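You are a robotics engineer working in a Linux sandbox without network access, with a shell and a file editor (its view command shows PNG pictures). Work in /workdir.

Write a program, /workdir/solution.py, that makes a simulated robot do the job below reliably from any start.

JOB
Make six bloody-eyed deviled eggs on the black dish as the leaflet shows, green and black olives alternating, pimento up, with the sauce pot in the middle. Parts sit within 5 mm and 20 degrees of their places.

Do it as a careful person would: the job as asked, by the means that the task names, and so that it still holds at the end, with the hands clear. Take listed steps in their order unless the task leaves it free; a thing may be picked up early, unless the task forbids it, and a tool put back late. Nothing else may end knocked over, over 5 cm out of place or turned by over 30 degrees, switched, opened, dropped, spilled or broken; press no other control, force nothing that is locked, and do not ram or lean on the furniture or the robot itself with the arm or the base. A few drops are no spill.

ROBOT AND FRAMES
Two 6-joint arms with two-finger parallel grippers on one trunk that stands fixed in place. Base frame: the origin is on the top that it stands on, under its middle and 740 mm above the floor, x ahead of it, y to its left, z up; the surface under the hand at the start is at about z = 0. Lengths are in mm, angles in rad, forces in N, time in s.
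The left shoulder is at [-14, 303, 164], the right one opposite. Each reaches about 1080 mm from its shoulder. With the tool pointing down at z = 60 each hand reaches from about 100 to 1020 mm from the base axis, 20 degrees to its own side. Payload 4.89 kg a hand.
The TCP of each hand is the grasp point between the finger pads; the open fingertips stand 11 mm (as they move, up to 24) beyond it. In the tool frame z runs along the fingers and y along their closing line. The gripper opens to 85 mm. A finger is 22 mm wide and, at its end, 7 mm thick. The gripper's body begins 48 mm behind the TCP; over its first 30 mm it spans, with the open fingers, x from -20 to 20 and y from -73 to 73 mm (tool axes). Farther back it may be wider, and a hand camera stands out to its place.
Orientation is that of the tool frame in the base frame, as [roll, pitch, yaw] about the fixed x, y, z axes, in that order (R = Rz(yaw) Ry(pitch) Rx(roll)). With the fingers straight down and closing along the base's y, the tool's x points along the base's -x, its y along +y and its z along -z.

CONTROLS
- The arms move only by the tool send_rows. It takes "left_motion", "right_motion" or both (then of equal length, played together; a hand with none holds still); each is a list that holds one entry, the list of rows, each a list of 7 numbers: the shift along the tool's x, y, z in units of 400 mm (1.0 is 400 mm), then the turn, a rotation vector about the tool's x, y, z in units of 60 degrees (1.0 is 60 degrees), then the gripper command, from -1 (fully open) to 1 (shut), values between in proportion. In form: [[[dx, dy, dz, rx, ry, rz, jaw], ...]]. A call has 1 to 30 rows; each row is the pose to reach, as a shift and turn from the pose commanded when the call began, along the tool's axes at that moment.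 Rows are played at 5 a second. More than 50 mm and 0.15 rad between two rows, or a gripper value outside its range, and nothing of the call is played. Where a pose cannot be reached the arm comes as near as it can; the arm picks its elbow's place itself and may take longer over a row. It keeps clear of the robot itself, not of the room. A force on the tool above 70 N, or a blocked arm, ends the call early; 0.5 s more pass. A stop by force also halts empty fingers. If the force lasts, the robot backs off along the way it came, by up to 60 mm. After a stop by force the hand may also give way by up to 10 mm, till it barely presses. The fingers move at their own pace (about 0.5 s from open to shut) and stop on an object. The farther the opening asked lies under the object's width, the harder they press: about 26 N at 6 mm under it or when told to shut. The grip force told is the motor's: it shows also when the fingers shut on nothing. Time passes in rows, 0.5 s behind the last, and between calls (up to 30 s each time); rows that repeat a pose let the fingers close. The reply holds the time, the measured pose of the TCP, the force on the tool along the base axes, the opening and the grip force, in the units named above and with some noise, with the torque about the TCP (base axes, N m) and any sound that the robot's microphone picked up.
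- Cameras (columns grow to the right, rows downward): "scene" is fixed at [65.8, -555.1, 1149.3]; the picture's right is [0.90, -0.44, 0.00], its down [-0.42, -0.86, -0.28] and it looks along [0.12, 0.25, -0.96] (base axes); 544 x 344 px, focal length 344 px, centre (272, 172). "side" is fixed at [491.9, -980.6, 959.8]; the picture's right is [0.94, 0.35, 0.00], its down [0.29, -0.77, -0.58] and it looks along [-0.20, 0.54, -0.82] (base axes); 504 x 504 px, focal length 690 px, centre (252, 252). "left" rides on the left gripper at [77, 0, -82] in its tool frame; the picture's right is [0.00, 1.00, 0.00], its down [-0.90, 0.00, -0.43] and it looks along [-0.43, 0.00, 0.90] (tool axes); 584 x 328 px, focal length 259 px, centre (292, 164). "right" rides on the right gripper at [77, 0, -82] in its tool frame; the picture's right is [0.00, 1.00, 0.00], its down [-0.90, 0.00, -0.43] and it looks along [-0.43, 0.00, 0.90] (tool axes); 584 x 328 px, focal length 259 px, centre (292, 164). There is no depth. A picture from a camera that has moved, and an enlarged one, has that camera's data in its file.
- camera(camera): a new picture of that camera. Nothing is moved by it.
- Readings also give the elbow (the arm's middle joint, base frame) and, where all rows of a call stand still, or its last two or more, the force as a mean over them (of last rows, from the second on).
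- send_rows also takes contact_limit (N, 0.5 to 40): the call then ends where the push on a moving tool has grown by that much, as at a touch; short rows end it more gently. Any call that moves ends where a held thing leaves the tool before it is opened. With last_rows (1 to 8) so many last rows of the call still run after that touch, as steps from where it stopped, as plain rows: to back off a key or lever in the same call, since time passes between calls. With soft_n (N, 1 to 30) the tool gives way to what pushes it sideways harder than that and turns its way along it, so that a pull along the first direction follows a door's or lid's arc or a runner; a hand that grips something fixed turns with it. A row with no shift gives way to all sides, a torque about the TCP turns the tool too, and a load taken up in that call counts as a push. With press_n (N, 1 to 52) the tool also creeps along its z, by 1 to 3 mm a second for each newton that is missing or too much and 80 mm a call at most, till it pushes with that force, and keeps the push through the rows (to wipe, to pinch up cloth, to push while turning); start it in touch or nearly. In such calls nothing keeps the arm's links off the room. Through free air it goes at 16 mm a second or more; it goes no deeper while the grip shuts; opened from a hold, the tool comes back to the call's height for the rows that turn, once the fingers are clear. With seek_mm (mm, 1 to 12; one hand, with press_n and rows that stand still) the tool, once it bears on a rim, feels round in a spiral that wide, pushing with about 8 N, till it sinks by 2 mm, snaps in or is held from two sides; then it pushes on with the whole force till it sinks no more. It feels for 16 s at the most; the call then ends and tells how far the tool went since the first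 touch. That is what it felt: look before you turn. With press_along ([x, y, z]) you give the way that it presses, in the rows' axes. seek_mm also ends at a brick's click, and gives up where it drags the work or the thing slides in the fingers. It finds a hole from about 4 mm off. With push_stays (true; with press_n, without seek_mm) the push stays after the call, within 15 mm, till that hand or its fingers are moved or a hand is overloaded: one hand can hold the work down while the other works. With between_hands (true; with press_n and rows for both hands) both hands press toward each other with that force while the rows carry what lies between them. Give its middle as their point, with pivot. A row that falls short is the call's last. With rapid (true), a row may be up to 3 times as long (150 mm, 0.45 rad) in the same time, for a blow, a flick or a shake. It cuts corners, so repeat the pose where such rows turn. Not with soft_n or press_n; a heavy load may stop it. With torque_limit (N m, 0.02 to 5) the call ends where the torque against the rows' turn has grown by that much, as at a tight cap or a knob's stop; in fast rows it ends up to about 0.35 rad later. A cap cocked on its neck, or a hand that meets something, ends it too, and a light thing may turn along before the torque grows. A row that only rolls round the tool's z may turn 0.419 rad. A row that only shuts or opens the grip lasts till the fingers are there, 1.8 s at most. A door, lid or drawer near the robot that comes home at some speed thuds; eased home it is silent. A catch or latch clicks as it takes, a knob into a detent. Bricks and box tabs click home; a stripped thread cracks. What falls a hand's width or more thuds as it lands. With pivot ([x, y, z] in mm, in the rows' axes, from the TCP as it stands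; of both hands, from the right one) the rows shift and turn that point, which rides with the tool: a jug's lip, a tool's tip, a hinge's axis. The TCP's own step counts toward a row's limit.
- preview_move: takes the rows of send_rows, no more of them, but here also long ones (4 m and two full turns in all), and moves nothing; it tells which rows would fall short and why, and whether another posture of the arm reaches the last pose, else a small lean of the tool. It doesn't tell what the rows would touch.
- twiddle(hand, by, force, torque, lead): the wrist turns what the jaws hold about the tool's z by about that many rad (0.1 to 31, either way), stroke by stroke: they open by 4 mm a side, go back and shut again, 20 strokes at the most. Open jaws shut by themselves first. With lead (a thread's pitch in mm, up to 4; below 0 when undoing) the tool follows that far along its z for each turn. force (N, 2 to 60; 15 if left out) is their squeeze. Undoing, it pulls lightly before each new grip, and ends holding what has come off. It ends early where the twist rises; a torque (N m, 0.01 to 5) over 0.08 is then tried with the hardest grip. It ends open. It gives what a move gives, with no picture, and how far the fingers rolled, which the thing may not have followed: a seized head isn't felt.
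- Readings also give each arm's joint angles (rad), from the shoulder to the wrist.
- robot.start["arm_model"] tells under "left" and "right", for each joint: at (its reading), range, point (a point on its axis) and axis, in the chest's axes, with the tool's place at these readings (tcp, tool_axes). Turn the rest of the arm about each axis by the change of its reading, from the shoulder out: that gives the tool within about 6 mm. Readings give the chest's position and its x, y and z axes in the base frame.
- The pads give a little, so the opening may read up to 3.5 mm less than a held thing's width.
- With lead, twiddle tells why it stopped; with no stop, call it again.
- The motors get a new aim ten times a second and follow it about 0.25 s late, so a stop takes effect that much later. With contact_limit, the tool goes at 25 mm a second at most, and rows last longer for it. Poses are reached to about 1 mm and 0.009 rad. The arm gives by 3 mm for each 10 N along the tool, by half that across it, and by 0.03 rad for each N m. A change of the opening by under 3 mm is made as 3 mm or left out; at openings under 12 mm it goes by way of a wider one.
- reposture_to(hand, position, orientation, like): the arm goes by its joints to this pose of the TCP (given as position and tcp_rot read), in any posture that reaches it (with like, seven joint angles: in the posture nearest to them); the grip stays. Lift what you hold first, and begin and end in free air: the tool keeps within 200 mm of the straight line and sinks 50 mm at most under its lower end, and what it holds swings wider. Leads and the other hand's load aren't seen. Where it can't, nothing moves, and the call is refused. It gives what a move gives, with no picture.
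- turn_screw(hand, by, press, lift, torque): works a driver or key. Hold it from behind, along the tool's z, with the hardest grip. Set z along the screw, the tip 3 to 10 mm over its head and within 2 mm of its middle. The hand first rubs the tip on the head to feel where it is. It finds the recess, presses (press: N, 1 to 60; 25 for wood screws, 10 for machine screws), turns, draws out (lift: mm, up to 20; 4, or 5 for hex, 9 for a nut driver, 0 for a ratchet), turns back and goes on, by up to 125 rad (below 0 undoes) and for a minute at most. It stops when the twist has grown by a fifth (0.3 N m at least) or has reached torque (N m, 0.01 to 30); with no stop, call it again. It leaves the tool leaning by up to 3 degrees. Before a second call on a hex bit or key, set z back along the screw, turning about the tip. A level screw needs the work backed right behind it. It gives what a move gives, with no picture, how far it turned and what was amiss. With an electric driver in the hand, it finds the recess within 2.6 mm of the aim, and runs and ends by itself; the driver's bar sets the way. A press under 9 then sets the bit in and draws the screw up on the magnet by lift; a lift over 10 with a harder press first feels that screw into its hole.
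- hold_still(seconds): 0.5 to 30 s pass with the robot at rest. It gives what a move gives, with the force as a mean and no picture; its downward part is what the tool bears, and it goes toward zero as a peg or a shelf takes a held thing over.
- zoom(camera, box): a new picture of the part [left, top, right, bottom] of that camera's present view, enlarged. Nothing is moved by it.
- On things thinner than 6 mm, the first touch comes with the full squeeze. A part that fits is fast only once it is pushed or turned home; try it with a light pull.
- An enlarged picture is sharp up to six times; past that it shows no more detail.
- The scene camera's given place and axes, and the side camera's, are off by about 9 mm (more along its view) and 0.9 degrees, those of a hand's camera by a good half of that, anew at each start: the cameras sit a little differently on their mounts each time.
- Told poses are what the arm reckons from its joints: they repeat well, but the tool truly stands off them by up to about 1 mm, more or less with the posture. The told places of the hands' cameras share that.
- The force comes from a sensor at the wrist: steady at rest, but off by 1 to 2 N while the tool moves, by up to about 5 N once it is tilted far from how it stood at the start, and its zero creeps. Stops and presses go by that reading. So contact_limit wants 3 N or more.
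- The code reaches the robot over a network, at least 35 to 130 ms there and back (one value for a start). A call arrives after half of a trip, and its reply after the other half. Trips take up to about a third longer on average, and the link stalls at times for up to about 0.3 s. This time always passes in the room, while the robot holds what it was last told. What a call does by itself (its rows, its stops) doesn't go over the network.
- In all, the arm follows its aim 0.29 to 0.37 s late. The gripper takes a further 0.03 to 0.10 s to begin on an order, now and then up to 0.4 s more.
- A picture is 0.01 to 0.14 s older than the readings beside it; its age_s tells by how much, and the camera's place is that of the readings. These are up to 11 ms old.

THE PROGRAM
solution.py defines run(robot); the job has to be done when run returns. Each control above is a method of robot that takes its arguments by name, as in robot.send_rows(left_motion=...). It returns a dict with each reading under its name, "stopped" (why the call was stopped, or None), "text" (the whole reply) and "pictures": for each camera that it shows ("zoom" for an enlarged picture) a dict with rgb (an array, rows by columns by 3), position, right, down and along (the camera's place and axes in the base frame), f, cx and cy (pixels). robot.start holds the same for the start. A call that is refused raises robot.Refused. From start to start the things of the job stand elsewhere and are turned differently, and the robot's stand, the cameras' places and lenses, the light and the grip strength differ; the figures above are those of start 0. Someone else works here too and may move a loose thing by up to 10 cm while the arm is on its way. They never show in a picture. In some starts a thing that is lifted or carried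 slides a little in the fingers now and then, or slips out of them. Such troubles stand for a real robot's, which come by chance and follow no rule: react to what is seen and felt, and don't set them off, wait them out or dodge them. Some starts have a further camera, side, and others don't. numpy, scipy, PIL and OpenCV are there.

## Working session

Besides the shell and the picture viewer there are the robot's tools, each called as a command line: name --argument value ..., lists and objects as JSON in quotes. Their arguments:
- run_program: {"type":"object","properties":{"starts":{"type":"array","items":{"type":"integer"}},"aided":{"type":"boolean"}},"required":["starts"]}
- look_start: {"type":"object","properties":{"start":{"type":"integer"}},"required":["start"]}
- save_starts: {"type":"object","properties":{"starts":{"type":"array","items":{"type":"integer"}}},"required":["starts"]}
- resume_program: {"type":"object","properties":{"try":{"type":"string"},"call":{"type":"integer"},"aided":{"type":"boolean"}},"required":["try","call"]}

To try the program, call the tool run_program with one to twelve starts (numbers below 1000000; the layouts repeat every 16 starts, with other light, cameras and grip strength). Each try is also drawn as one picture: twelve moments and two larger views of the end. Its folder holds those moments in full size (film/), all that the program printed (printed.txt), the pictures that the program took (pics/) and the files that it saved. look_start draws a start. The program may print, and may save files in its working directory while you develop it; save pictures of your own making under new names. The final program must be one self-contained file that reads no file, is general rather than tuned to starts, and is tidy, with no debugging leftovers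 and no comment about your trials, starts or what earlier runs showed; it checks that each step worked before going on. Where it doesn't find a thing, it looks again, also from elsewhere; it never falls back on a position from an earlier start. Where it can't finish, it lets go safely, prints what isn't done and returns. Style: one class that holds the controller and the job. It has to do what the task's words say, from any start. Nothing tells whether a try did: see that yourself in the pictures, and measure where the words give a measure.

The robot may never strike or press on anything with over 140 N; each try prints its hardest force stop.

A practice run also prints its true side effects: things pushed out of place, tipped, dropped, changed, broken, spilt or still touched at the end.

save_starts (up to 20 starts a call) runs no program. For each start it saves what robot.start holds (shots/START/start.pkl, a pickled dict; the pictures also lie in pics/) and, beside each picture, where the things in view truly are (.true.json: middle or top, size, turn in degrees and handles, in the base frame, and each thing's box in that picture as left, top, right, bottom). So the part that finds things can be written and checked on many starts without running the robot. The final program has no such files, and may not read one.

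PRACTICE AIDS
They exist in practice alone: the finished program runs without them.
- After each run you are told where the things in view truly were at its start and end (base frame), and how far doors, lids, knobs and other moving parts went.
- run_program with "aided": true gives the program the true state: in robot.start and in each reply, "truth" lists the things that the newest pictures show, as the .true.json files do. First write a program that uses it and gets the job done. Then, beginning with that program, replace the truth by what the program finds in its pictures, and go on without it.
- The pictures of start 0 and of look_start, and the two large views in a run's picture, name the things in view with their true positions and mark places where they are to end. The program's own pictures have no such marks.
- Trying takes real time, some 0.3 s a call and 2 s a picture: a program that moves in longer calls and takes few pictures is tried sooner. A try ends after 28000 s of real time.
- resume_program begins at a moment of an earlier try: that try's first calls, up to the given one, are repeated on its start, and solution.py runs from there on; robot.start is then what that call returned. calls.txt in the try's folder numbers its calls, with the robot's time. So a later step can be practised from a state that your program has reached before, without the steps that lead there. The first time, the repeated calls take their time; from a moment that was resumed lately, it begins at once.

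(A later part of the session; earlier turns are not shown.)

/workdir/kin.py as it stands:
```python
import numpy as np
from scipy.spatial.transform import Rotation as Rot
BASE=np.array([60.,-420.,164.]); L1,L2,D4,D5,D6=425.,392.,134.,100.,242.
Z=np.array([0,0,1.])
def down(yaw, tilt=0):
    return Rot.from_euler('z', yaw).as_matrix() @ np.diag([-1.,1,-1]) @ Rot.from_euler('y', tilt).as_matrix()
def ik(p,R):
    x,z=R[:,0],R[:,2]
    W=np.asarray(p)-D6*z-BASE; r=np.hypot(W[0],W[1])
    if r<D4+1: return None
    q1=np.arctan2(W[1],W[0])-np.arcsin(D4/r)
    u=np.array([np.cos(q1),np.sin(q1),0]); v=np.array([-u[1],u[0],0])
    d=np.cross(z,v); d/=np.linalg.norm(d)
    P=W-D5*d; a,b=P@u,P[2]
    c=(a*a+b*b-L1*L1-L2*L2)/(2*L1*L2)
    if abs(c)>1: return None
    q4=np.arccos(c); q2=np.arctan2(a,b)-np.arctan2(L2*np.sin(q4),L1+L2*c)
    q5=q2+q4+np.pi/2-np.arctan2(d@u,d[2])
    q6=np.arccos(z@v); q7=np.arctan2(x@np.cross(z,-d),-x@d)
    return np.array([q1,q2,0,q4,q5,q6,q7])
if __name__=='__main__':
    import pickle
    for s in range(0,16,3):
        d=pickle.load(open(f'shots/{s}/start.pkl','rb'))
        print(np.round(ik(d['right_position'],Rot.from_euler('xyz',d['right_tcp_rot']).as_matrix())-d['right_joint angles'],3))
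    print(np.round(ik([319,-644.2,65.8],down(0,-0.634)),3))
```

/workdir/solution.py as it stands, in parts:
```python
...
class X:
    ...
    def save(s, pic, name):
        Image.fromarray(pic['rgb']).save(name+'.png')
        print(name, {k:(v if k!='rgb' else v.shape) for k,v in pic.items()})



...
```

```bash
cd /workdir; python3 - <<'EOF'
import json,re
from kin import *
for z,t,y,rr,txt in json.load(open('runs/005_start11/probe.json')):
    why=re.search(r'\(row \d+: ([^;]*)',txt)
    q=ik([60+rr+5,-420,z],down(np.radians(y),np.radians(t))) if rr else None
    print(t,y,rr,why.group(1)[:45] if why else txt[:60],np.round(q[[0,1,3,4,5,6]],2) if q is not None else None)
EOF
```

```text
0 -150 250 the arm would meet the robot's body [-0.55 -0.3   2.77  2.47  1.57  2.06]
0 -120 250 the arm would meet the robot's body [-0.55 -0.3   2.77  2.47  1.57  1.54]
0 -90 250 the arm would meet the robot's body [-0.55 -0.3   2.77  2.47  1.57  1.02]
0 -60 250 the arm would meet the robot's body [-0.55 -0.3   2.77  2.47  1.57  0.49]
0 -30 250 the arm would meet the robot's body [-0.55 -0.3   2.77  2.47  1.57 -0.03]
0 0 250 the arm would meet the robot's body [-0.55 -0.3   2.77  2.47  1.57 -0.55]
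0 30 250 the arm would meet the robot's body [-0.55 -0.3   2.77  2.47  1.57 -1.08]
0 60 250 the arm would meet the robot's body [-0.55 -0.3   2.77  2.47  1.57 -1.6 ]
0 90 250 the arm would meet the robot's body [-0.55 -0.3   2.77  2.47  1.57 -2.12]
0 120 250 the arm would meet the robot's body [-0.55 -0.3   2.77  2.47  1.57 -2.65]
0 150 290 joint 6 at its end (1 is at the shoulder) [-0.47 -0.14  2.68  2.54  1.57 -3.09]
10 -90 240 the arm would meet the robot's body [-0.74 -0.37  2.77  2.29  1.44  0.82]
10 -60 210 the arm would meet the robot's body [-0.75 -0.44  2.78  2.17  1.52  0.29]
10 -30 200 the arm would meet the robot's body [-0.67 -0.43  2.78  2.18  1.6  -0.15]
10 0 200 the arm would meet the robot's body [-0.57 -0.39  2.77  2.23  1.67 -0.57]
10 30 210 the arm would meet the robot's body [-0.48 -0.34  2.77  2.33  1.72 -0.99]
10 60 230 the arm would meet the robot's body [-0.4  -0.27  2.77  2.47  1.74 -1.45]
10 90 250 the arm would meet the robot's body [-0.38 -0.23  2.78  2.62  1.73 -1.96]
20 -90 220 the arm would meet the robot's body [-0.95 -0.43  2.78  2.06  1.37  0.6 ]
20 -60 200 the arm would meet the robot's body [-0.83 -0.36  2.73  2.03  1.5   0.2 ]
20 -30 180 the arm would meet the robot's body [-0.7  -0.34  2.72  2.03  1.63 -0.17]
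20 0 150 the arm would meet the robot's body [-0.6  -0.44  2.78  2.05  1.76 -0.57]
20 30 170 the arm would meet the robot's body [-0.4  -0.35  2.77  2.2   1.85 -0.89]
20 60 200 the arm would meet the robot's body [-0.27 -0.26  2.78  2.42  1.91 -1.3 ]
20 90 240 the arm would meet the robot's body [-0.22 -0.16  2.8   2.72  1.91 -1.8 ]
30 -90 210 the arm would meet the robot's body [-1.09 -0.36  2.75  1.92  1.34  0.43]
30 -60 190 the arm would meet the robot's body [-0.9  -0.24  2.67  1.92  1.5   0.13]
30 -30 150 the arm would meet the robot's body [-0.76 -0.27  2.7   1.91  1.69 -0.2 ]
30 0 110 the arm would meet the robot's body [-0.6  -0.41  2.78  1.93  1.86 -0.54]
30 30 130 the arm would meet the robot's body [-0.33 -0.33  2.77  2.08  1.96 -0.78]
30 60 170 the arm would meet the robot's body [-0.13 -0.22  2.78  2.34  2.05 -1.12]
30 90 230 the arm would meet the robot's body [-0.06 -0.05  2.8   2.78  2.09 -1.64]
40 -90 200 the arm would meet the robot's body [-1.2  -0.23  2.72  1.82  1.33  0.29]
40 -60 170 the arm would meet the robot's body [-0.98 -0.13  2.64  1.81  1.53  0.05]
40 -30 120 the arm would meet the robot's body [-0.81 -0.18  2.68  1.82  1.75 -0.22]
40 0 90 the arm would meet the robot's body [-0.56 -0.25  2.75  1.87  1.92 -0.45]
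40 30 100 the arm would meet the robot's body [-0.25 -0.23  2.76  1.99  2.03 -0.64]
40 60 140 the arm would meet the robot's body [ 0.   -0.15  2.77  2.22  2.16 -0.92]
40 90 220 the arm would meet the robot's body [ 0.09  0.06  2.79  2.77  2.27 -1.45]
-10 -150 210 the arm would meet the robot's body [-0.48 -0.34  2.77  2.33  1.72  2.15]
-10 -120 230 the arm would meet the robot's body [-0.4  -0.27  2.77  2.47  1.74  1.69]
-10 -90 250 the arm would meet the robot's body [-0.38 -0.23  2.78  2.62  1.73  1.18]
-10 90 240 the arm would meet the robot's body [-0.74 -0.37  2.77  2.29  1.44 -2.32]
-10 120 210 the arm would meet the robot's body [-0.75 -0.44  2.78  2.17  1.52 -2.85]
-10 150 300 joint 6 at its end (1 is at the shoulder) [-0.46 -0.05  2.54  2.32  1.56 -3.08]
-20 -150 170 the arm would meet the robot's body [-0.4  -0.35  2.77  2.2   1.85  2.25]
-20 -120 200 the arm would meet the robot's body [-0.27 -0.26  2.78  2.42  1.91  1.84]
-20 -90 240 the arm would meet the robot's body [-0.22 -0.16  2.8   2.72  1.91  1.34]
-20 90 220 the arm would meet the robot's body [-0.95 -0.43  2.78  2.06  1.37 -2.55]
-20 120 170 the arm would meet the robot's body [-0.95 -0.52  2.79  1.92  1.54 -3.05]
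-20 150 310 joint 6 at its end (1 is at the shoulder) [-0.46  0.06  2.41  2.12  1.55 -3.08]
-30 -150 130 the arm would meet the robot's body [-0.33 -0.33  2.77  2.08  1.96  2.36]
-30 -120 170 the arm would meet the robot's body [-0.13 -0.22  2.78  2.34  2.05  2.02]
-30 -90 230 the arm would meet the robot's body [-0.06 -0.05  2.8   2.78  2.09  1.51]
-30 90 190 the arm would meet the robot's body [-1.18 -0.46  2.78  1.84  1.38 -2.8 ]
-30 120 170 joint 6 at its end (1 is at the shoulder) [-0.97 -0.32  2.71  1.88  1.53 -3.07]
-30 150 320 joint 6 at its end (1 is at the shoulder) [-0.45  0.18  2.27  1.93  1.54 -3.08]
```

```bash
cd /workdir; cat > explore_base.py <<'EOF'
import numpy as np, time, pickle, json
from scipy.spatial.transform import Rotation as Rot
BASE=np.array([60.,-420.,164.]); L1,L2,D4,D5,D6=425.,392.,134.,100.,242.
LOG=open('log.txt','w')
def log(*a): print(*a,file=LOG,flush=True)
def down(yaw, tilt=0):
    return Rot.from_euler('z', yaw).as_matrix() @ np.diag([-1.,1,-1]) @ Rot.from_euler('y', tilt).as_matrix()
def ik(p,R):
    x,z=R[:,0],R[:,2]
    W=np.asarray(p)-D6*z-BASE; r=np.hypot(W[0],W[1])
    if r<D4+1: return None
    q1=np.arctan2(W[1],W[0])-np.arcsin(D4/r)
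    u=np.array([np.cos(q1),np.sin(q1),0]); v=np.array([-u[1],u[0],0])
    d=np.cross(z,v); d/=np.linalg.norm(d)
    P=W-D5*d; a,b=P@u,P[2]
    c=(a*a+b*b-L1*L1-L2*L2)/(2*L1*L2)
    if abs(c)>1: return None
    q4=np.arccos(c); q2=np.arctan2(a,b)-np.arctan2(L2*np.sin(q4),L1+L2*c)
    q5=q2+q4+np.pi/2-np.arctan2(d@u,d[2])
    q6=np.arccos(z@v); q7=np.arctan2(x@np.cross(z,-d),-x@d)
    return np.array([q1,q2,q4,q5,q6,q7])
def fk(q):
    q1,q2,q4,q5,q6,q7=q
    u=np.array([np.cos(q1),np.sin(q1),0]); v=np.array([-u[1],u[0],0]); Z=np.array([0,0,1.])
    e=lambda a: np.sin(a)*u+np.cos(a)*Z
    d=e(q2+q4-q5+np.pi/2)
    z=np.cos(q6)*v+np.sin(q6)*np.cross(v,d)
    x=-d*np.cos(q7)+np.cross(z,-d)*np.sin(q7)
    return BASE+L1*e(q2)+L2*e(q2+q4)+D4*v+D5*d+D6*z, np.c_[x,np.cross(z,x),z]
def pose(r, hand):
    return np.array(r[hand+'_position']), Rot.from_euler('xyz', r[hand+'_tcp_rot']).as_matrix()
def proj(pic,p):
    d=np.array(p)-pic['position']; z=d@pic['along']
    return pic['cx']+pic['f']*(d@pic['right'])/z, pic['cy']+pic['f']*(d@pic['down'])/z
class X:
    def __init__(s, robot):
        s.robot = robot; s.r = robot.start; s.jaw = {'left':-1,'right':-1}; s.pics={}
    def play(s,hand,poses,**kw):
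        while poses:
            part,poses=poses[:20],poses[20:]
            if not poses: part=part+[part[-1]]*kw.pop('settle',1)
            p0,R0=pose(s.r,hand)
            rows=[[float(a) for a in (*(R0.T@(p-p0)/400),*(Rot.from_matrix(R0.T@R).as_rotvec()/(np.pi/3)),s.jaw[hand])] for p,R in part]
            t=time.time()
            s.r=s.robot.send_rows(**{hand+'_motion':[rows]},**{k:v for k,v in kw.items() if k!='settle'})
        p,R=part[-1]; p1,R1=pose(s.r,hand)
        log('move',hand,np.round(p,1),'err',np.round(p1-p,2),np.round(Rot.from_matrix(R1@R.T).as_rotvec(),4),s.r['stopped'],s.r['time'],round(time.time()-t,2),s.r[hand+'_ft_force'],s.r[hand+'_opening'],s.r[hand+'_grasp_force'])
    def line(s, hand, p, R, jaw=None, step=40, **kw):
        if jaw is not None: s.jaw[hand]=jaw
        p0,R0 = pose(s.r, hand); p=np.array(p,float)
        w = Rot.from_matrix(R0.T@R).as_rotvec()
        n = int(max(1, np.ceil(np.linalg.norm(p-p0)/step), np.ceil(np.linalg.norm(w)/0.135)))
        s.play(hand,[(p0+(p-p0)*k/n,R0@Rot.from_rotvec(w*k/n).as_matrix()) for k in range(1,n+1)],**kw)
    def joint(s,p,R,jaw=None):
        if jaw is not None: s.jaw['right']=jaw
        p0,R0=pose(s.r,'right'); q0=ik(p0,R0); q1=ik(np.array(p,float),R)
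        if q1 is None or q1[2]>2.73 or abs(q1[5])>3: log('unreachable',p,q1); return False
        for n in range(1,200):
            P=[fk(q0+(q1-q0)*k/n) for k in range(n+1)]
            if all(np.linalg.norm(a[0]-b[0])<44 and Rot.from_matrix(a[1].T@b[1]).magnitude()<0.135 for a,b in zip(P,P[1:])): break
        s.play('right',P[1:]); return True
    def shot(s,name,target=None,zoom=3,cam='right'):
        if target is None: pic=s.robot.camera(camera=cam)['pictures'][cam]
        else:
            p,R=pose(s.r,cam)
            mount=dict(position=p+R@[77,0,-82],right=R[:,1],down=R@[-.902,0,-.432],along=R@[-.432,0,.902],f=259,cx=292,cy=164)
            u,v=proj(mount,target); w=584/zoom; h=328/zoom
            u=min(max(u,w/2),584-w/2); v=min(max(v,h/2),328-h/2)
            pic=s.robot.zoom(camera=cam, box=[round(u-w/2),round(v-h/2),round(u+w/2),round(v+h/2)])['pictures']['zoom']
        pic=dict(pic); pic['target']=target; pic['tool']=pose(s.r,cam); s.pics[name]=pic
        return pic
    def dump(s,extra=None):
        pickle.dump({'pics':s.pics,'extra':extra},open('data.pkl','wb'))
def polar(az,r,z): return np.array([BASE[0]+r*np.cos(np.radians(az)),BASE[1]+r*np.sin(np.radians(az)),z])
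EOF
cat explore_base.py > solution.py; cat >> solution.py <<'EOF'
def run(robot):
    x=X(robot)
    things=robot.start['truth']
    p,R=pose(x.r,'left')
    x.line('left',[p[0]-30,p[1],380],R,settle=0); x.line('left',[400,480,420],R,settle=0)
    p,R=pose(x.r,'right'); x.line('right',[p[0],p[1],350],R,settle=0)
    for k,(az,r,z,tilt) in enumerate([(-65,380,320,.45),(-35,400,330,.45),(-25,480,330,0.1),(5,400,330,.45),(15,480,330,0.1),(40,400,330,.45),(45,600,330,0.15),(65,560,330,0.15),(80,380,330,.45)]):
        x.joint(polar(az,r,z),down(np.radians(az),tilt)); x.shot('s%d'%k)
    x.joint(polar(20,400,330),down(0.3,0.3))
    x.dump(things)
    log(things)
EOF
```

```text
(no output)
```

run_program --starts '[1]' --aided true

```text
start 1: the program ran to its end; ended at 27 s after 22 calls; force stops 0; side effects: none; picture: runs/006_start1/film.png
truly, at the start (base frame, mm): deviled egg dish middle [362.0, -116.0, 8.0], turned -95.0 degrees; dyed egg half middle [322.0, 109.0, 19.0], turned 46.0 degrees; yolk ball middle [192.0, -294.0, 15.0], turned -87.0 degrees; green olive middle [298.0, -294.0, 11.0], turned -87.0 degrees; dyed egg half middle [177.0, -202.0, 10.0], turned -31.0 degrees; yolk ball middle [195.0, -356.0, 15.0], turned -87.0 degrees; black olive middle [301.0, -350.0, 11.0], turned -87.0 degrees; dyed egg half middle [606.0, 140.0, 10.0], turned -36.0 degrees; yolk ball middle [199.0, -417.0, 15.0], turned -87.0 degrees; green olive middle [350.0, -403.0, 11.0], turned -87.0 degrees; dyed egg half middle [157.0, -43.0, 10.0], turned -10.0 degrees; yolk ball middle [250.0, -290.0, 15.0], turned -87.0 degrees; black olive middle [304.0, -406.0, 11.0], turned -87.0 degrees; dyed egg half middle [451.0, 105.0, 19.0], turned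 78.0 degrees; yolk ball middle [253.0, -352.0, 15.0], turned -87.0 degrees; green olive middle [347.0, -347.0, 11.0], turned -87.0 degrees
truly, at the end (base frame, mm): deviled egg dish middle [362.0, -116.0, 8.0], turned -95.0 degrees; dyed egg half middle [322.0, 109.0, 19.0], turned 46.0 degrees; yolk ball middle [192.0, -294.0, 15.0], turned -87.0 degrees; green olive middle [298.0, -294.0, 11.0], turned -87.0 degrees; dyed egg half middle [177.0, -202.0, 10.0], turned -31.0 degrees; yolk ball middle [195.0, -356.0, 15.0], turned -87.0 degrees; black olive middle [301.0, -350.0, 11.0], turned -87.0 degrees; dyed egg half middle [606.0, 140.0, 10.0], turned -36.0 degrees; yolk ball middle [199.0, -417.0, 15.0], turned -87.0 degrees; green olive middle [350.0, -403.0, 11.0], turned -87.0 degrees; dyed egg half middle [157.0, -43.0, 10.0], turned -10.0 degrees; yolk ball middle [250.0, -290.0, 15.0], turned -87.0 degrees; black olive middle [304.0, -406.0, 11.0], turned -87.0 degrees; dyed egg half middle [451.0, 105.0, 19.0], turned 78.0 degrees; yolk ball middle [253.0, -352.0, 15.0], turned -87.0 degrees; green olive middle [347.0, -347.0, 11.0], turned -87.0 degrees
```

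```bash
cd /workdir; cut -c1-170 runs/006_start1/log.txt | head -14; cat > dev.py <<'EOF'
import pickle, numpy as np, cv2, glob
from PIL import Image, ImageDraw
def load(run):
    return pickle.load(open(glob.glob(f'/workdir/runs/{run}*/data.pkl')[0],'rb'))
def mosaic(ims,out,cols=3,names=None,scale=1):
    if scale!=1: ims=[cv2.resize(i,None,fx=scale,fy=scale,interpolation=cv2.INTER_AREA if scale<1 else cv2.INTER_CUBIC) for i in ims]
    h=max(i.shape[0] for i in ims); w=max(i.shape[1] for i in ims); rows=(len(ims)+cols-1)//cols
    W=np.zeros((h*rows,w*cols,3),np.uint8)
    for k,i in enumerate(ims):
        if i.ndim==2: i=np.dstack([i]*3)
        y,x=(k//cols)*h,(k%cols)*w; W[y:y+i.shape[0],x:x+i.shape[1]]=i
    im=Image.fromarray(W); d=ImageDraw.Draw(im)
    if names:
        for k,n in enumerate(names): d.text(((k%cols)*w+2,(k//cols)*h+2),str(n),fill=(0,255,255))
    im.save(out)
EOF
python3 -c "
from dev import *
d=load('006')['pics']; mosaic([p['rgb'] for p in d.values()],'view/a.png',3,list(d))"
```

```text
move left [443.  -41.5 380. ] err [-0.1  0.2  0.1] [-0.    -0.002  0.   ] None 1.5 0.83 [-1.0, -0.6, -1.0] 85.2 0.0
move left [400. 480. 420.] err [ 0.  -0.1  0.1] [-0.0022  0.      0.    ] None 5.1 2.23 [-1.3, -0.8, -0.6] 85.2 0.0
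move right [ 372.  -471.2  350. ] err [-0.4  0.   0. ] [-0.001 -0.002 -0.   ] None 6.1 1.03 [0.0, 0.1, -1.0] 85.2 0.1
move right [ 220.6 -764.4  320. ] err [-0.19  0.1  -0.6 ] [0.0025 0.0018 0.0041] None 9.0 1.66 [0.5, 1.0, -0.5] 85.2 0.1
move right [ 387.7 -649.4  330. ] err [ 0.44 -0.07  0.2 ] [-0.0003 -0.001  -0.0039] None 10.9 1.09 [-0.8, -0.1, 0.1] 85.2 0.2
move right [ 495.  -622.9  330. ] err [ 0.57 -0.44  0.2 ] [-0.002   0.0042  0.0001] None 12.4 0.86 [0.0, -0.1, -0.2] 85.2 0.0
move right [ 458.5 -385.1  330. ] err [-0.48 -0.06  0.4 ] [ 0.001  -0.0049 -0.0039] None 14.5 1.27 [-0.2, -0.4, 0.6] 85.2 0.1
move right [ 523.6 -295.8  330. ] err [-0.14 -0.43  0.1 ] [-0.0015 -0.0004  0.005 ] None 16.0 0.82 [-0.5, -0.2, -0.1] 85.2 0.0
move right [ 366.4 -162.9  330. ] err [-0.22  0.68  0.  ] [ 0.0025  0.0021 -0.0031] None 18.1 1.14 [-0.8, -1.0, 0.9] 85.2 0.0
move right [484.3   4.3 330. ] err [ 0.14  0.14 -0.9 ] [-0.0039  0.0017  0.0024] None 20.1 1.14 [-0.2, 0.0, 0.3] 85.2 0.0
move right [296.7  87.5 330. ] err [-0.37  0.07  0.7 ] [ 0.0004 -0.0063 -0.    ] None 22.0 1.21 [0.1, -0.7, 0.3] 85.2 0.0
move right [126.  -45.8 330. ] err [ 0.21 -0.13  0.5 ] [0.001  0.0058 0.0025] None 24.1 1.1 [-0.4, 0.1, 1.2] 85.2 0.1
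move right [ 435.9 -283.2  330. ] err [-0.78 -1.21 -0.6 ] [-0.0009 -0.0024 -0.0039] None 27.0 1.68 [-0.6, -0.1, 0.0] 85.2 0.0
[{'name': 'deviled egg dish', 'centre': [362.0, -116.0, 8.0], 'size': [220.0, 220.0, 15.0], 'yaw': -95.0, 'tilt': 0, 'foot_top_z': [0.0, 15.0]}, {'name': 'dyed egg half',
```

View /workdir/view/a.png

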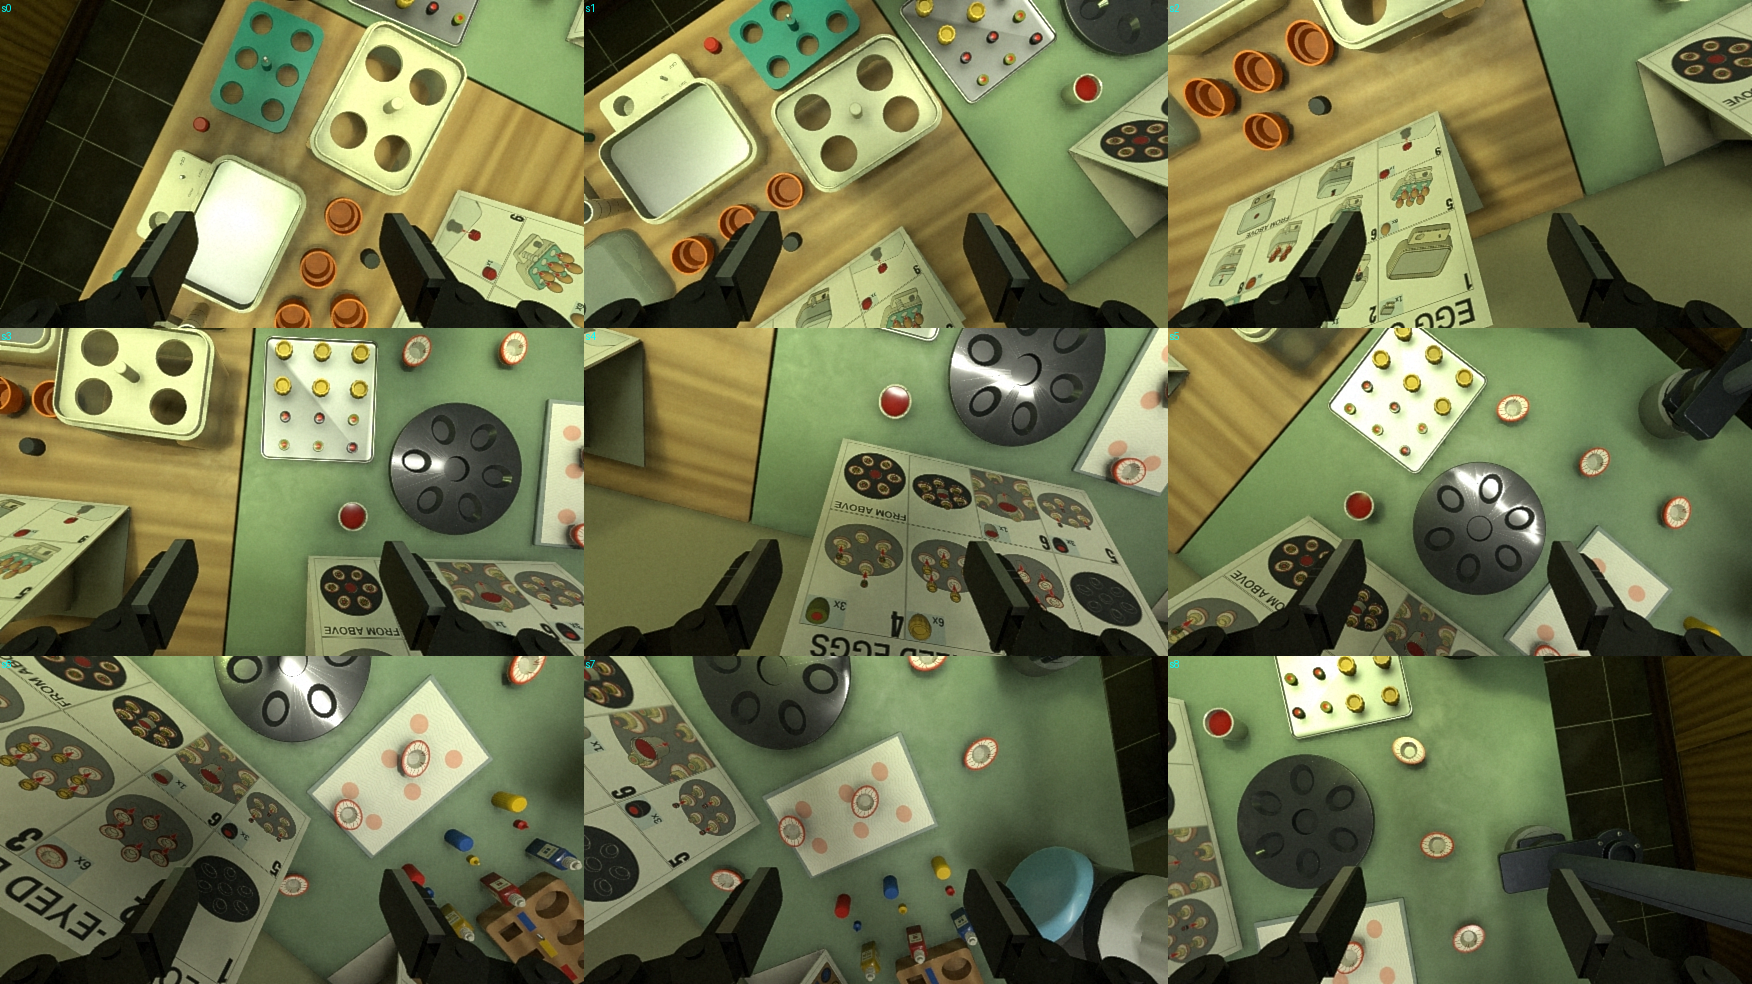

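```bash
cd /workdir; cat explore_base.py > solution.py; cat >> solution.py <<'EOF'
def run(robot):
    x=X(robot)
    things=robot.start['truth']
    p,R=pose(x.r,'left')
    x.line('left',[p[0]-30,p[1],380],R,settle=0); x.line('left',[400,520,420],R,settle=0)
    p,R=pose(x.r,'right'); x.line('right',[p[0],p[1],350],R,settle=0)
    views=[(polar(az,360,320),np.radians(az),.5) for az in (-75,-35,5,45,85)]
    views+=[(np.array([a,b,330.]),np.radians(y),.25) for a,b,y in ((230,150,40),(490,140,10),(510,-130,0),(510,-400,0),(490,-670,-10))]
    for k,(p,yaw,tilt) in enumerate(views):
        R=down(yaw,tilt); s=1 if k<5 else -1
        x.joint(p-s*25*R[:,1],R); x.shot('s%da'%k)
        x.line('right',p+s*25*R[:,1],R); x.shot('s%db'%k)
    def aim(T,dist,yaw,tilt):
        R=down(yaw,tilt); ray=R@np.array([-.34,0,.94])
        return np.array(T)-dist*ray-R@[77,0,-82],R
    def azi(T): return np.arctan2(T[1]-BASE[1],T[0]-BASE[0])
    ol=np.mean([t['centre'] for t in things if 'olive' in t['name']],0)+[0,0,7]
    for k,(dist,dy,tilt) in enumerate([(260,0,.7),(230,-1.2,.5),(330,-2.2,-.1),(230,0,.3),(250,1.2,.5),(330,2.2,-.1)]):
        if x.joint(*aim(ol,dist,azi(ol)+dy,tilt)): x.shot('c%d'%k,ol,1.8)
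    def hover(name,T,zoom,dist=175,dy=0):
        for tilt in (0,.2,.35,.5,.6):
            p,R=aim(T,dist,azi(T)+dy,tilt); q=ik(p,R)
            if q is not None and q[2]<2.66: break
        if x.joint(p,R): x.shot(name,T,zoom)
    for n in ('yolk','green','black'):
        t=[t for t in things if n in t['name']][0]
        hover(n,np.array([*t['centre'][:2],t['foot_top_z'][1]]),2.5)
    D=np.array([*things[0]['centre'][:2],15.])
    assert 'dish' in things[0]['name']
    hover('dish0',D,1,dist=260)
    hover('dish1',D+[0,70,0],1.6,dist=190,dy=-.4)
    for k,t in enumerate(t for t in things if 'egg half' in t['name']):
        T=np.array([*t['centre'][:2],t['foot_top_z'][1]])
        if np.hypot(*T[:2])>170 and T[0]<470:
            hover('egg%da'%k,T,2.2,dist=200,dy=-.5)
            hover('egg%db'%k,T,2.2,dist=190,dy=0)
    x.dump(things)
EOF
```

```text
(no output)
```

run_program --starts '[0,1,2,3,4,5,6,7]' --aided true

```text
start 0: the program ran to its end; ended at 85 s after 77 calls; force stops 0; side effects: none; picture: runs/007_start0/film.png
truly, at the start (base frame, mm): deviled egg dish middle [373.0, -308.0, 8.0], turned -91.0 degrees; yolk ball middle [215.0, -488.0, 15.0], turned -86.0 degrees; green olive middle [321.0, -487.0, 11.0], turned -86.0 degrees; dyed egg half middle [100.0, -88.0, 10.0], turned 77.0 degrees; yolk ball middle [219.0, -550.0, 15.0], turned -86.0 degrees; black olive middle [325.0, -543.0, 11.0], turned -86.0 degrees; dyed egg half middle [232.0, -134.0, 19.0], turned 114.0 degrees; yolk ball middle [223.0, -612.0, 15.0], turned -86.0 degrees; green olive middle [375.0, -596.0, 11.0], turned -86.0 degrees; dyed egg half middle [319.0, -127.0, 19.0], turned 124.0 degrees; yolk ball middle [273.0, -484.0, 15.0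], turned -86.0 degrees; black olive middle [329.0, -599.0, 11.0], turned -86.0 degrees; dyed egg half middle [528.0, -71.0, 10.0], turned -88.0 degrees; yolk ball middle [277.0, -546.0, 15.0], turned -86.0 degrees; green olive middle [371.0, -540.0, 11.0], turned -86.0 degrees; dyed egg half middle [406.0, -99.0, 19.0], turned 134.0 degrees
truly, at the end (base frame, mm): deviled egg dish middle [373.0, -308.0, 8.0], turned -91.0 degrees; yolk ball middle [215.0, -488.0, 15.0], turned -86.0 degrees; green olive middle [321.0, -487.0, 11.0], turned -86.0 degrees; dyed egg half middle [100.0, -88.0, 10.0], turned 77.0 degrees; yolk ball middle [219.0, -550.0, 15.0], turned -86.0 degrees; black olive middle [325.0, -543.0, 11.0], turned -86.0 degrees; dyed egg half middle [232.0, -134.0, 19.0], turned 114.0 degrees; yolk ball middle [223.0, -612.0, 15.0], turned -86.0 degrees; green olive middle [375.0, -596.0, 11.0], turned -86.0 degrees; dyed egg half middle [319.0, -127.0, 19.0], turned 124.0 degrees; yolk ball middle [273.0, -484.0, 15.0], turned -86.0 degrees; black olive middle [329.0, -599.0, 11.0], turned -86.0 degrees; dyed egg half middle [528.0, -71.0, 10.0], turned -88.0 degrees; yolk ball middle [277.0, -546.0, 15.0], turned -86.0 degrees; green olive middle [371.0, -540.0, 11.0], turned -86.0 degrees; dyed egg half middle [406.0, -99.0, 19.0], turned 134.0 degrees

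start 1: the program ran to its end; ended at 84 s after 77 calls; force stops 0; side effects: none; picture: runs/007_start1/film.png
truly, at the start (base frame, mm): deviled egg dish middle [362.0, -116.0, 8.0], turned -95.0 degrees; dyed egg half middle [322.0, 109.0, 19.0], turned 46.0 degrees; yolk ball middle [192.0, -294.0, 15.0], turned -87.0 degrees; green olive middle [298.0, -294.0, 11.0], turned -87.0 degrees; dyed egg half middle [177.0, -202.0, 10.0], turned -31.0 degrees; yolk ball middle [195.0, -356.0, 15.0], turned -87.0 degrees; black olive middle [301.0, -350.0, 11.0], turned -87.0 degrees; dyed egg half middle [606.0, 140.0, 10.0], turned -36.0 degrees; yolk ball middle [199.0, -417.0, 15.0], turned -87.0 degrees; green olive middle [350.0, -403.0, 11.0], turned -87.0 degrees; dyed egg half middle [157.0, -43.0, 10.0], turned -10.0 degrees; yolk ball middle [250.0, -290.0, 15.0], turned -87.0 degrees; black olive middle [304.0, -406.0, 11.0], turned -87.0 degrees; dyed egg half middle [451.0, 105.0, 19.0], turned 78.0 degrees; yolk ball middle [253.0, -352.0, 15.0], turned -87.0 degrees; green olive middle [347.0, -347.0, 11.0], turned -87.0 degrees
truly, at the end (base frame, mm): deviled egg dish middle [362.0, -116.0, 8.0], turned -95.0 degrees; dyed egg half middle [322.0, 109.0, 19.0], turned 46.0 degrees; yolk ball middle [192.0, -294.0, 15.0], turned -87.0 degrees; green olive middle [298.0, -294.0, 11.0], turned -87.0 degrees; dyed egg half middle [177.0, -202.0, 10.0], turned -31.0 degrees; yolk ball middle [195.0, -356.0, 15.0], turned -87.0 degrees; black olive middle [301.0, -350.0, 11.0], turned -87.0 degrees; dyed egg half middle [606.0, 140.0, 10.0], turned -36.0 degrees; yolk ball middle [199.0, -417.0, 15.0], turned -87.0 degrees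; green olive middle [350.0, -403.0, 11.0], turned -87.0 degrees; dyed egg half middle [157.0, -43.0, 10.0], turned -10.0 degrees; yolk ball middle [250.0, -290.0, 15.0], turned -87.0 degrees; black olive middle [304.0, -406.0, 11.0], turned -87.0 degrees; dyed egg half middle [451.0, 105.0, 19.0], turned 78.0 degrees; yolk ball middle [253.0, -352.0, 15.0], turned -87.0 degrees; green olive middle [347.0, -347.0, 11.0], turned -87.0 degrees

start 2: the program ran to its end; ended at 83 s after 77 calls; force stops 0; side effects: none; picture: runs/007_start2/film.png
truly, at the start (base frame, mm): deviled egg dish middle [286.0, -174.0, 8.0], turned -91.0 degrees; dyed egg half middle [229.0, 55.0, 19.0], turned 54.0 degrees; yolk ball middle [203.0, -343.0, 15.0], turned -88.0 degrees; green olive middle [309.0, -345.0, 11.0], turned -88.0 degrees; dyed egg half middle [394.0, 11.0, 19.0], turned 92.0 degrees; yolk ball middle [205.0, -405.0, 15.0], turned -88.0 degrees; black olive middle [311.0, -401.0, 11.0], turned -88.0 degrees; dyed egg half middle [325.0, 95.0, 19.0], turned 23.0 degrees; yolk ball middle [207.0, -467.0, 15.0], turned -88.0 degrees; green olive middle [359.0, -455.0, 11.0], turned -88.0 degrees; dyed egg half middle [56.0, -116.0, 10.0], turned -102.0 degrees; yolk ball middle [261.0, -341.0, 15.0], turned -88.0 degrees; black olive middle [313.0, -457.0, 11.0], turned -88.0 degrees; dyed egg half middle [111.0, -19.0, 10.0], turned 0.0 degrees; yolk ball middle [263.0, -403.0, 15.0], turned -88.0 degrees; green olive middle [357.0, -399.0, 11.0], turned -88.0 degrees
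truly, at the end (base frame, mm): deviled egg dish middle [286.0, -174.0, 8.0], turned -91.0 degrees; dyed egg half middle [229.0, 55.0, 19.0], turned 54.0 degrees; yolk ball middle [203.0, -343.0, 15.0], turned -88.0 degrees; green olive middle [309.0, -345.0, 11.0], turned -88.0 degrees; dyed egg half middle [394.0, 11.0, 19.0], turned 92.0 degrees; yolk ball middle [205.0, -405.0, 15.0], turned -88.0 degrees; black olive middle [311.0, -401.0, 11.0], turned -88.0 degrees; dyed egg half middle [325.0, 95.0, 19.0], turned 23.0 degrees; yolk ball middle [207.0, -467.0, 15.0], turned -88.0 degrees; green olive middle [359.0, -455.0, 11.0], turned -88.0 degrees; dyed egg half middle [56.0, -116.0, 10.0], turned -102.0 degrees; yolk ball middle [261.0, -341.0, 15.0], turned -88.0 degrees; black olive middle [313.0, -457.0, 11.0], turned -88.0 degrees; dyed egg half middle [111.0, -19.0, 10.0], turned 0.0 degrees; yolk ball middle [263.0, -403.0, 15.0], turned -88.0 degrees; green olive middle [357.0, -399.0, 11.0], turned -88.0 degrees

start 3: the program ran to its end; ended at 94 s after 81 calls; force stops 0; side effects: none; picture: runs/007_start3/film.png
truly, at the start (base frame, mm): deviled egg dish middle [297.0, -159.0, 8.0], turned -90.0 degrees; dyed egg half middle [402.0, 114.0, 19.0], turned -27.0 degrees; yolk ball middle [188.0, -341.0, 15.0], turned -85.0 degrees; green olive middle [294.0, -337.0, 11.0], turned -85.0 degrees; dyed egg half middle [93.0, -205.0, 10.0], turned 154.0 degrees; yolk ball middle [194.0, -403.0, 15.0], turned -85.0 degrees; black olive middle [299.0, -393.0, 11.0], turned -85.0 degrees; dyed egg half middle [315.0, 141.0, 19.0], turned -106.0 degrees; yolk ball middle [199.0, -465.0, 15.0], turned -85.0 degrees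; green olive middle [350.0, -444.0, 11.0], turned -85.0 degrees; dyed egg half middle [301.0, -10.0, 19.0], turned -4.0 degrees; yolk ball middle [245.0, -336.0, 15.0], turned -85.0 degrees; black olive middle [304.0, -449.0, 11.0], turned -85.0 degrees; dyed egg half middle [10.0, -105.0, 10.0], turned 170.0 degrees; yolk ball middle [251.0, -397.0, 15.0], turned -85.0 degrees; green olive middle [345.0, -389.0, 11.0], turned -85.0 degrees
truly, at the end (base frame, mm): deviled egg dish middle [297.0, -159.0, 8.0], turned -90.0 degrees; dyed egg half middle [402.0, 114.0, 19.0], turned -27.0 degrees; yolk ball middle [188.0, -341.0, 15.0], turned -85.0 degrees; green olive middle [294.0, -337.0, 11.0], turned -85.0 degrees; dyed egg half middle [93.0, -205.0, 10.0], turned 154.0 degrees; yolk ball middle [194.0, -403.0, 15.0], turned -85.0 degrees; black olive middle [299.0, -393.0, 11.0], turned -85.0 degrees; dyed egg half middle [315.0, 141.0, 19.0], turned -106.0 degrees; yolk ball middle [199.0, -465.0, 15.0], turned -85.0 degrees; green olive middle [350.0, -444.0, 11.0], turned -85.0 degrees; dyed egg half middle [301.0, -10.0, 19.0], turned -4.0 degrees; yolk ball middle [245.0, -336.0, 15.0], turned -85.0 degrees; black olive middle [304.0, -449.0, 11.0], turned -85.0 degrees; dyed egg half middle [10.0, -105.0, 10.0], turned 170.0 degrees; yolk ball middle [251.0, -397.0, 15.0], turned -85.0 degrees; green olive middle [345.0, -389.0, 11.0], turned -85.0 degrees

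start 4: the program ran to its end; ended at 89 s after 81 calls; force stops 0; side effects: none; picture: runs/007_start4/film.png
truly, at the start (base frame, mm): deviled egg dish middle [341.0, -346.0, 8.0], turned -88.0 degrees; dyed egg half middle [92.0, -147.0, 10.0], turned -176.0 degrees; yolk ball middle [87.0, -544.0, 15.0], turned -89.0 degrees; green olive middle [193.0, -548.0, 11.0], turned -89.0 degrees; dyed egg half middle [74.0, -224.0, 10.0], turned -23.0 degrees; yolk ball middle [89.0, -606.0, 15.0], turned -89.0 degrees; black olive middle [195.0, -604.0, 11.0], turned -89.0 degrees; dyed egg half middle [122.0, -31.0, 10.0], turned -56.0 degrees; yolk ball middle [90.0, -668.0, 15.0], turned -89.0 degrees; green olive middle [242.0, -659.0, 11.0], turned -89.0 degrees; dyed egg half middle [411.0, -87.0, 19.0], turned -160.0 degrees; yolk ball middle [145.0, -543.0, 15.0], turned -89.0 degrees; black olive middle [196.0, -660.0, 11.0], turned -89.0 degrees; dyed egg half middle [302.0, -66.0, 19.0], turned 66.0 degrees; yolk ball middle [147.0, -605.0, 15.0], turned -89.0 degrees; green olive middle [241.0, -603.0, 11.0], turned -89.0 degrees
truly, at the end (base frame, mm): deviled egg dish middle [341.0, -346.0, 8.0], turned -88.0 degrees; dyed egg half middle [92.0, -147.0, 10.0], turned -176.0 degrees; yolk ball middle [87.0, -544.0, 15.0], turned -89.0 degrees; green olive middle [193.0, -548.0, 11.0], turned -89.0 degrees; dyed egg half middle [74.0, -224.0, 10.0], turned -23.0 degrees; yolk ball middle [89.0, -606.0, 15.0], turned -89.0 degrees; black olive middle [195.0, -604.0, 11.0], turned -89.0 degrees; dyed egg half middle [122.0, -31.0, 10.0], turned -56.0 degrees; yolk ball middle [90.0, -668.0, 15.0], turned -89.0 degrees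; green olive middle [242.0, -659.0, 11.0], turned -89.0 degrees; dyed egg half middle [411.0, -87.0, 19.0], turned -160.0 degrees; yolk ball middle [145.0, -543.0, 15.0], turned -89.0 degrees; black olive middle [196.0, -660.0, 11.0], turned -89.0 degrees; dyed egg half middle [302.0, -66.0, 19.0], turned 66.0 degrees; yolk ball middle [147.0, -605.0, 15.0], turned -89.0 degrees; green olive middle [241.0, -603.0, 11.0], turned -89.0 degrees

start 5: the program ran to its end; ended at 81 s after 73 calls; force stops 0; side effects: none; picture: runs/007_start5/film.png
truly, at the start (base frame, mm): deviled egg dish middle [341.0, -159.0, 8.0], turned 180.0 degrees; dyed egg half middle [495.0, 149.0, 10.0], turned -152.0 degrees; yolk ball middle [185.0, -329.0, 15.0], turned -89.0 degrees; green olive middle [291.0, -333.0, 11.0], turned -89.0 degrees; dyed egg half middle [118.0, -27.0, 10.0], turned -64.0 degrees; yolk ball middle [186.0, -391.0, 15.0], turned -89.0 degrees; black olive middle [292.0, -389.0, 11.0], turned -89.0 degrees; dyed egg half middle [177.0, -204.0, 10.0], turned 7.0 degrees; yolk ball middle [187.0, -453.0, 15.0], turned -89.0 degrees; green olive middle [339.0, -445.0, 11.0], turned -89.0 degrees; dyed egg half middle [114.0, -121.0, 10.0], turned 26.0 degrees; yolk ball middle [243.0, -328.0, 15.0], turned -89.0 degrees; black olive middle [293.0, -445.0, 11.0], turned -89.0 degrees; dyed egg half middle [319.0, 145.0, 19.0], turned 33.0 degrees; yolk ball middle [244.0, -390.0, 15.0], turned -89.0 degrees; green olive middle [338.0, -389.0, 11.0], turned -89.0 degrees
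truly, at the end (base frame, mm): deviled egg dish middle [341.0, -159.0, 8.0], turned 180.0 degrees; dyed egg half middle [495.0, 149.0, 10.0], turned -152.0 degrees; yolk ball middle [185.0, -329.0, 15.0], turned -89.0 degrees; green olive middle [291.0, -333.0, 11.0], turned -89.0 degrees; dyed egg half middle [118.0, -27.0, 10.0], turned -64.0 degrees; yolk ball middle [186.0, -391.0, 15.0], turned -89.0 degrees; black olive middle [292.0, -389.0, 11.0], turned -89.0 degrees; dyed egg half middle [177.0, -204.0, 10.0], turned 7.0 degrees; green olive middle [339.0, -445.0, 11.0], turned -89.0 degrees; dyed egg half middle [114.0, -121.0, 10.0], turned 26.0 degrees; yolk ball middle [243.0, -328.0, 15.0], turned -89.0 degrees; black olive middle [293.0, -445.0, 11.0], turned -89.0 degrees; dyed egg half middle [319.0, 145.0, 19.0], turned 33.0 degrees; yolk ball middle [244.0, -390.0, 15.0], turned -89.0 degrees; green olive middle [338.0, -389.0, 11.0], turned -89.0 degrees; dyed egg half middle [390.0, 61.0, 19.0], turned 37.0 degrees

start 6: the program ran to its end; ended at 94 s after 85 calls; force stops 0; side effects: none; picture: runs/007_start6/film.png
truly, at the start (base frame, mm): deviled egg dish middle [264.0, -367.0, 8.0], turned -92.0 degrees; dyed egg half middle [221.0, -56.0, 19.0], turned 18.0 degrees; yolk ball middle [189.0, -534.0, 15.0], turned -90.0 degrees; green olive middle [295.0, -540.0, 11.0], turned -90.0 degrees; dyed egg half middle [90.0, -153.0, 10.0], turned -144.0 degrees; yolk ball middle [189.0, -596.0, 15.0], turned -90.0 degrees; black olive middle [295.0, -596.0, 11.0], turned -90.0 degrees; dyed egg half middle [336.0, -50.0, 19.0], turned 13.0 degrees; yolk ball middle [189.0, -658.0, 15.0], turned -90.0 degrees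; green olive middle [341.0, -652.0, 11.0], turned -90.0 degrees; dyed egg half middle [221.0, -154.0, 19.0], turned -83.0 degrees; yolk ball middle [247.0, -534.0, 15.0], turned -90.0 degrees; black olive middle [295.0, -652.0, 11.0], turned -90.0 degrees; dyed egg half middle [436.0, -80.0, 19.0], turned -36.0 degrees; yolk ball middle [247.0, -596.0, 15.0], turned -90.0 degrees; green olive middle [341.0, -596.0, 11.0], turned -90.0 degrees
truly, at the end (base frame, mm): deviled egg dish middle [264.0, -367.0, 8.0], turned -92.0 degrees; dyed egg half middle [221.0, -56.0, 19.0], turned 18.0 degrees; yolk ball middle [189.0, -534.0, 15.0], turned -90.0 degrees; green olive middle [295.0, -540.0, 11.0], turned -90.0 degrees; dyed egg half middle [90.0, -153.0, 10.0], turned -144.0 degrees; yolk ball middle [189.0, -596.0, 15.0], turned -90.0 degrees; black olive middle [295.0, -596.0, 11.0], turned -90.0 degrees; dyed egg half middle [336.0, -50.0, 19.0], turned 13.0 degrees; yolk ball middle [189.0, -658.0, 15.0], turned -90.0 degrees; green olive middle [341.0, -652.0, 11.0], turned -90.0 degrees; dyed egg half middle [221.0, -154.0, 19.0], turned -83.0 degrees; yolk ball middle [247.0, -534.0, 15.0], turned -90.0 degrees; black olive middle [295.0, -652.0, 11.0], turned -90.0 degrees; dyed egg half middle [436.0, -80.0, 19.0], turned -36.0 degrees; yolk ball middle [247.0, -596.0, 15.0], turned -90.0 degrees; green olive middle [341.0, -596.0, 11.0], turned -90.0 degrees

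start 7: the program ran to its end; ended at 93 s after 85 calls; force stops 0; side effects: none; picture: runs/007_start7/film.png
truly, at the start (base frame, mm): deviled egg dish middle [339.0, -117.0, 8.0], turned -93.0 degrees; dyed egg half middle [373.0, 89.0, 19.0], turned -154.0 degrees; yolk ball middle [219.0, -293.0, 15.0], turned -87.0 degrees; green olive middle [326.0, -293.0, 11.0], turned -87.0 degrees; dyed egg half middle [157.0, -176.0, 10.0], turned 149.0 degrees; yolk ball middle [223.0, -355.0, 15.0], turned -87.0 degrees; black olive middle [328.0, -349.0, 11.0], turned -87.0 degrees; dyed egg half middle [441.0, 203.0, 12.0], turned 11.0 degrees; yolk ball middle [226.0, -417.0, 15.0], turned -87.0 degrees; green olive middle [377.0, -403.0, 11.0], turned -87.0 degrees; dyed egg half middle [135.0, 128.0, 10.0], turned 119.0 degrees; yolk ball middle [277.0, -290.0, 15.0], turned -87.0 degrees; black olive middle [331.0, -405.0, 11.0], turned -87.0 degrees; dyed egg half middle [279.0, 59.0, 19.0], turned 138.0 degrees; yolk ball middle [280.0, -352.0, 15.0], turned -87.0 degrees; green olive middle [374.0, -347.0, 11.0], turned -87.0 degrees
truly, at the end (base frame, mm): deviled egg dish middle [339.0, -117.0, 8.0], turned -93.0 degrees; dyed egg half middle [373.0, 89.0, 19.0], turned -154.0 degrees; yolk ball middle [219.0, -293.0, 15.0], turned -87.0 degrees; green olive middle [326.0, -293.0, 11.0], turned -87.0 degrees; dyed egg half middle [157.0, -176.0, 10.0], turned 149.0 degrees; yolk ball middle [223.0, -355.0, 15.0], turned -87.0 degrees; black olive middle [328.0, -349.0, 11.0], turned -87.0 degrees; dyed egg half middle [441.0, 203.0, 12.0], turned 11.0 degrees; yolk ball middle [226.0, -417.0, 15.0], turned -87.0 degrees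; green olive middle [377.0, -403.0, 11.0], turned -87.0 degrees; dyed egg half middle [135.0, 128.0, 10.0], turned 119.0 degrees; yolk ball middle [277.0, -290.0, 15.0], turned -87.0 degrees; black olive middle [331.0, -405.0, 11.0], turned -87.0 degrees; dyed egg half middle [279.0, 59.0, 19.0], turned 138.0 degrees; yolk ball middle [280.0, -352.0, 15.0], turned -87.0 degrees; green olive middle [374.0, -347.0, 11.0], turned -87.0 degrees
```

```bash
cd /workdir; grep -h unreach runs/007*/log.txt | cut -c1-150; python3 -c "
from dev import *
ims=[];names=[]
for s in range(8):
    d=load('007_start%d'%s)['pics']
    eg=[k for k in d if k.startswith('egg')]
    for k in ('c3','yolk','dish1',eg[0]):
        ims.append(d[k]['rgb']); names.append(f'{s} {k}')
mosaic(ims,'view/a.png',4,names,0.75)"
```

```text
(no output)
```

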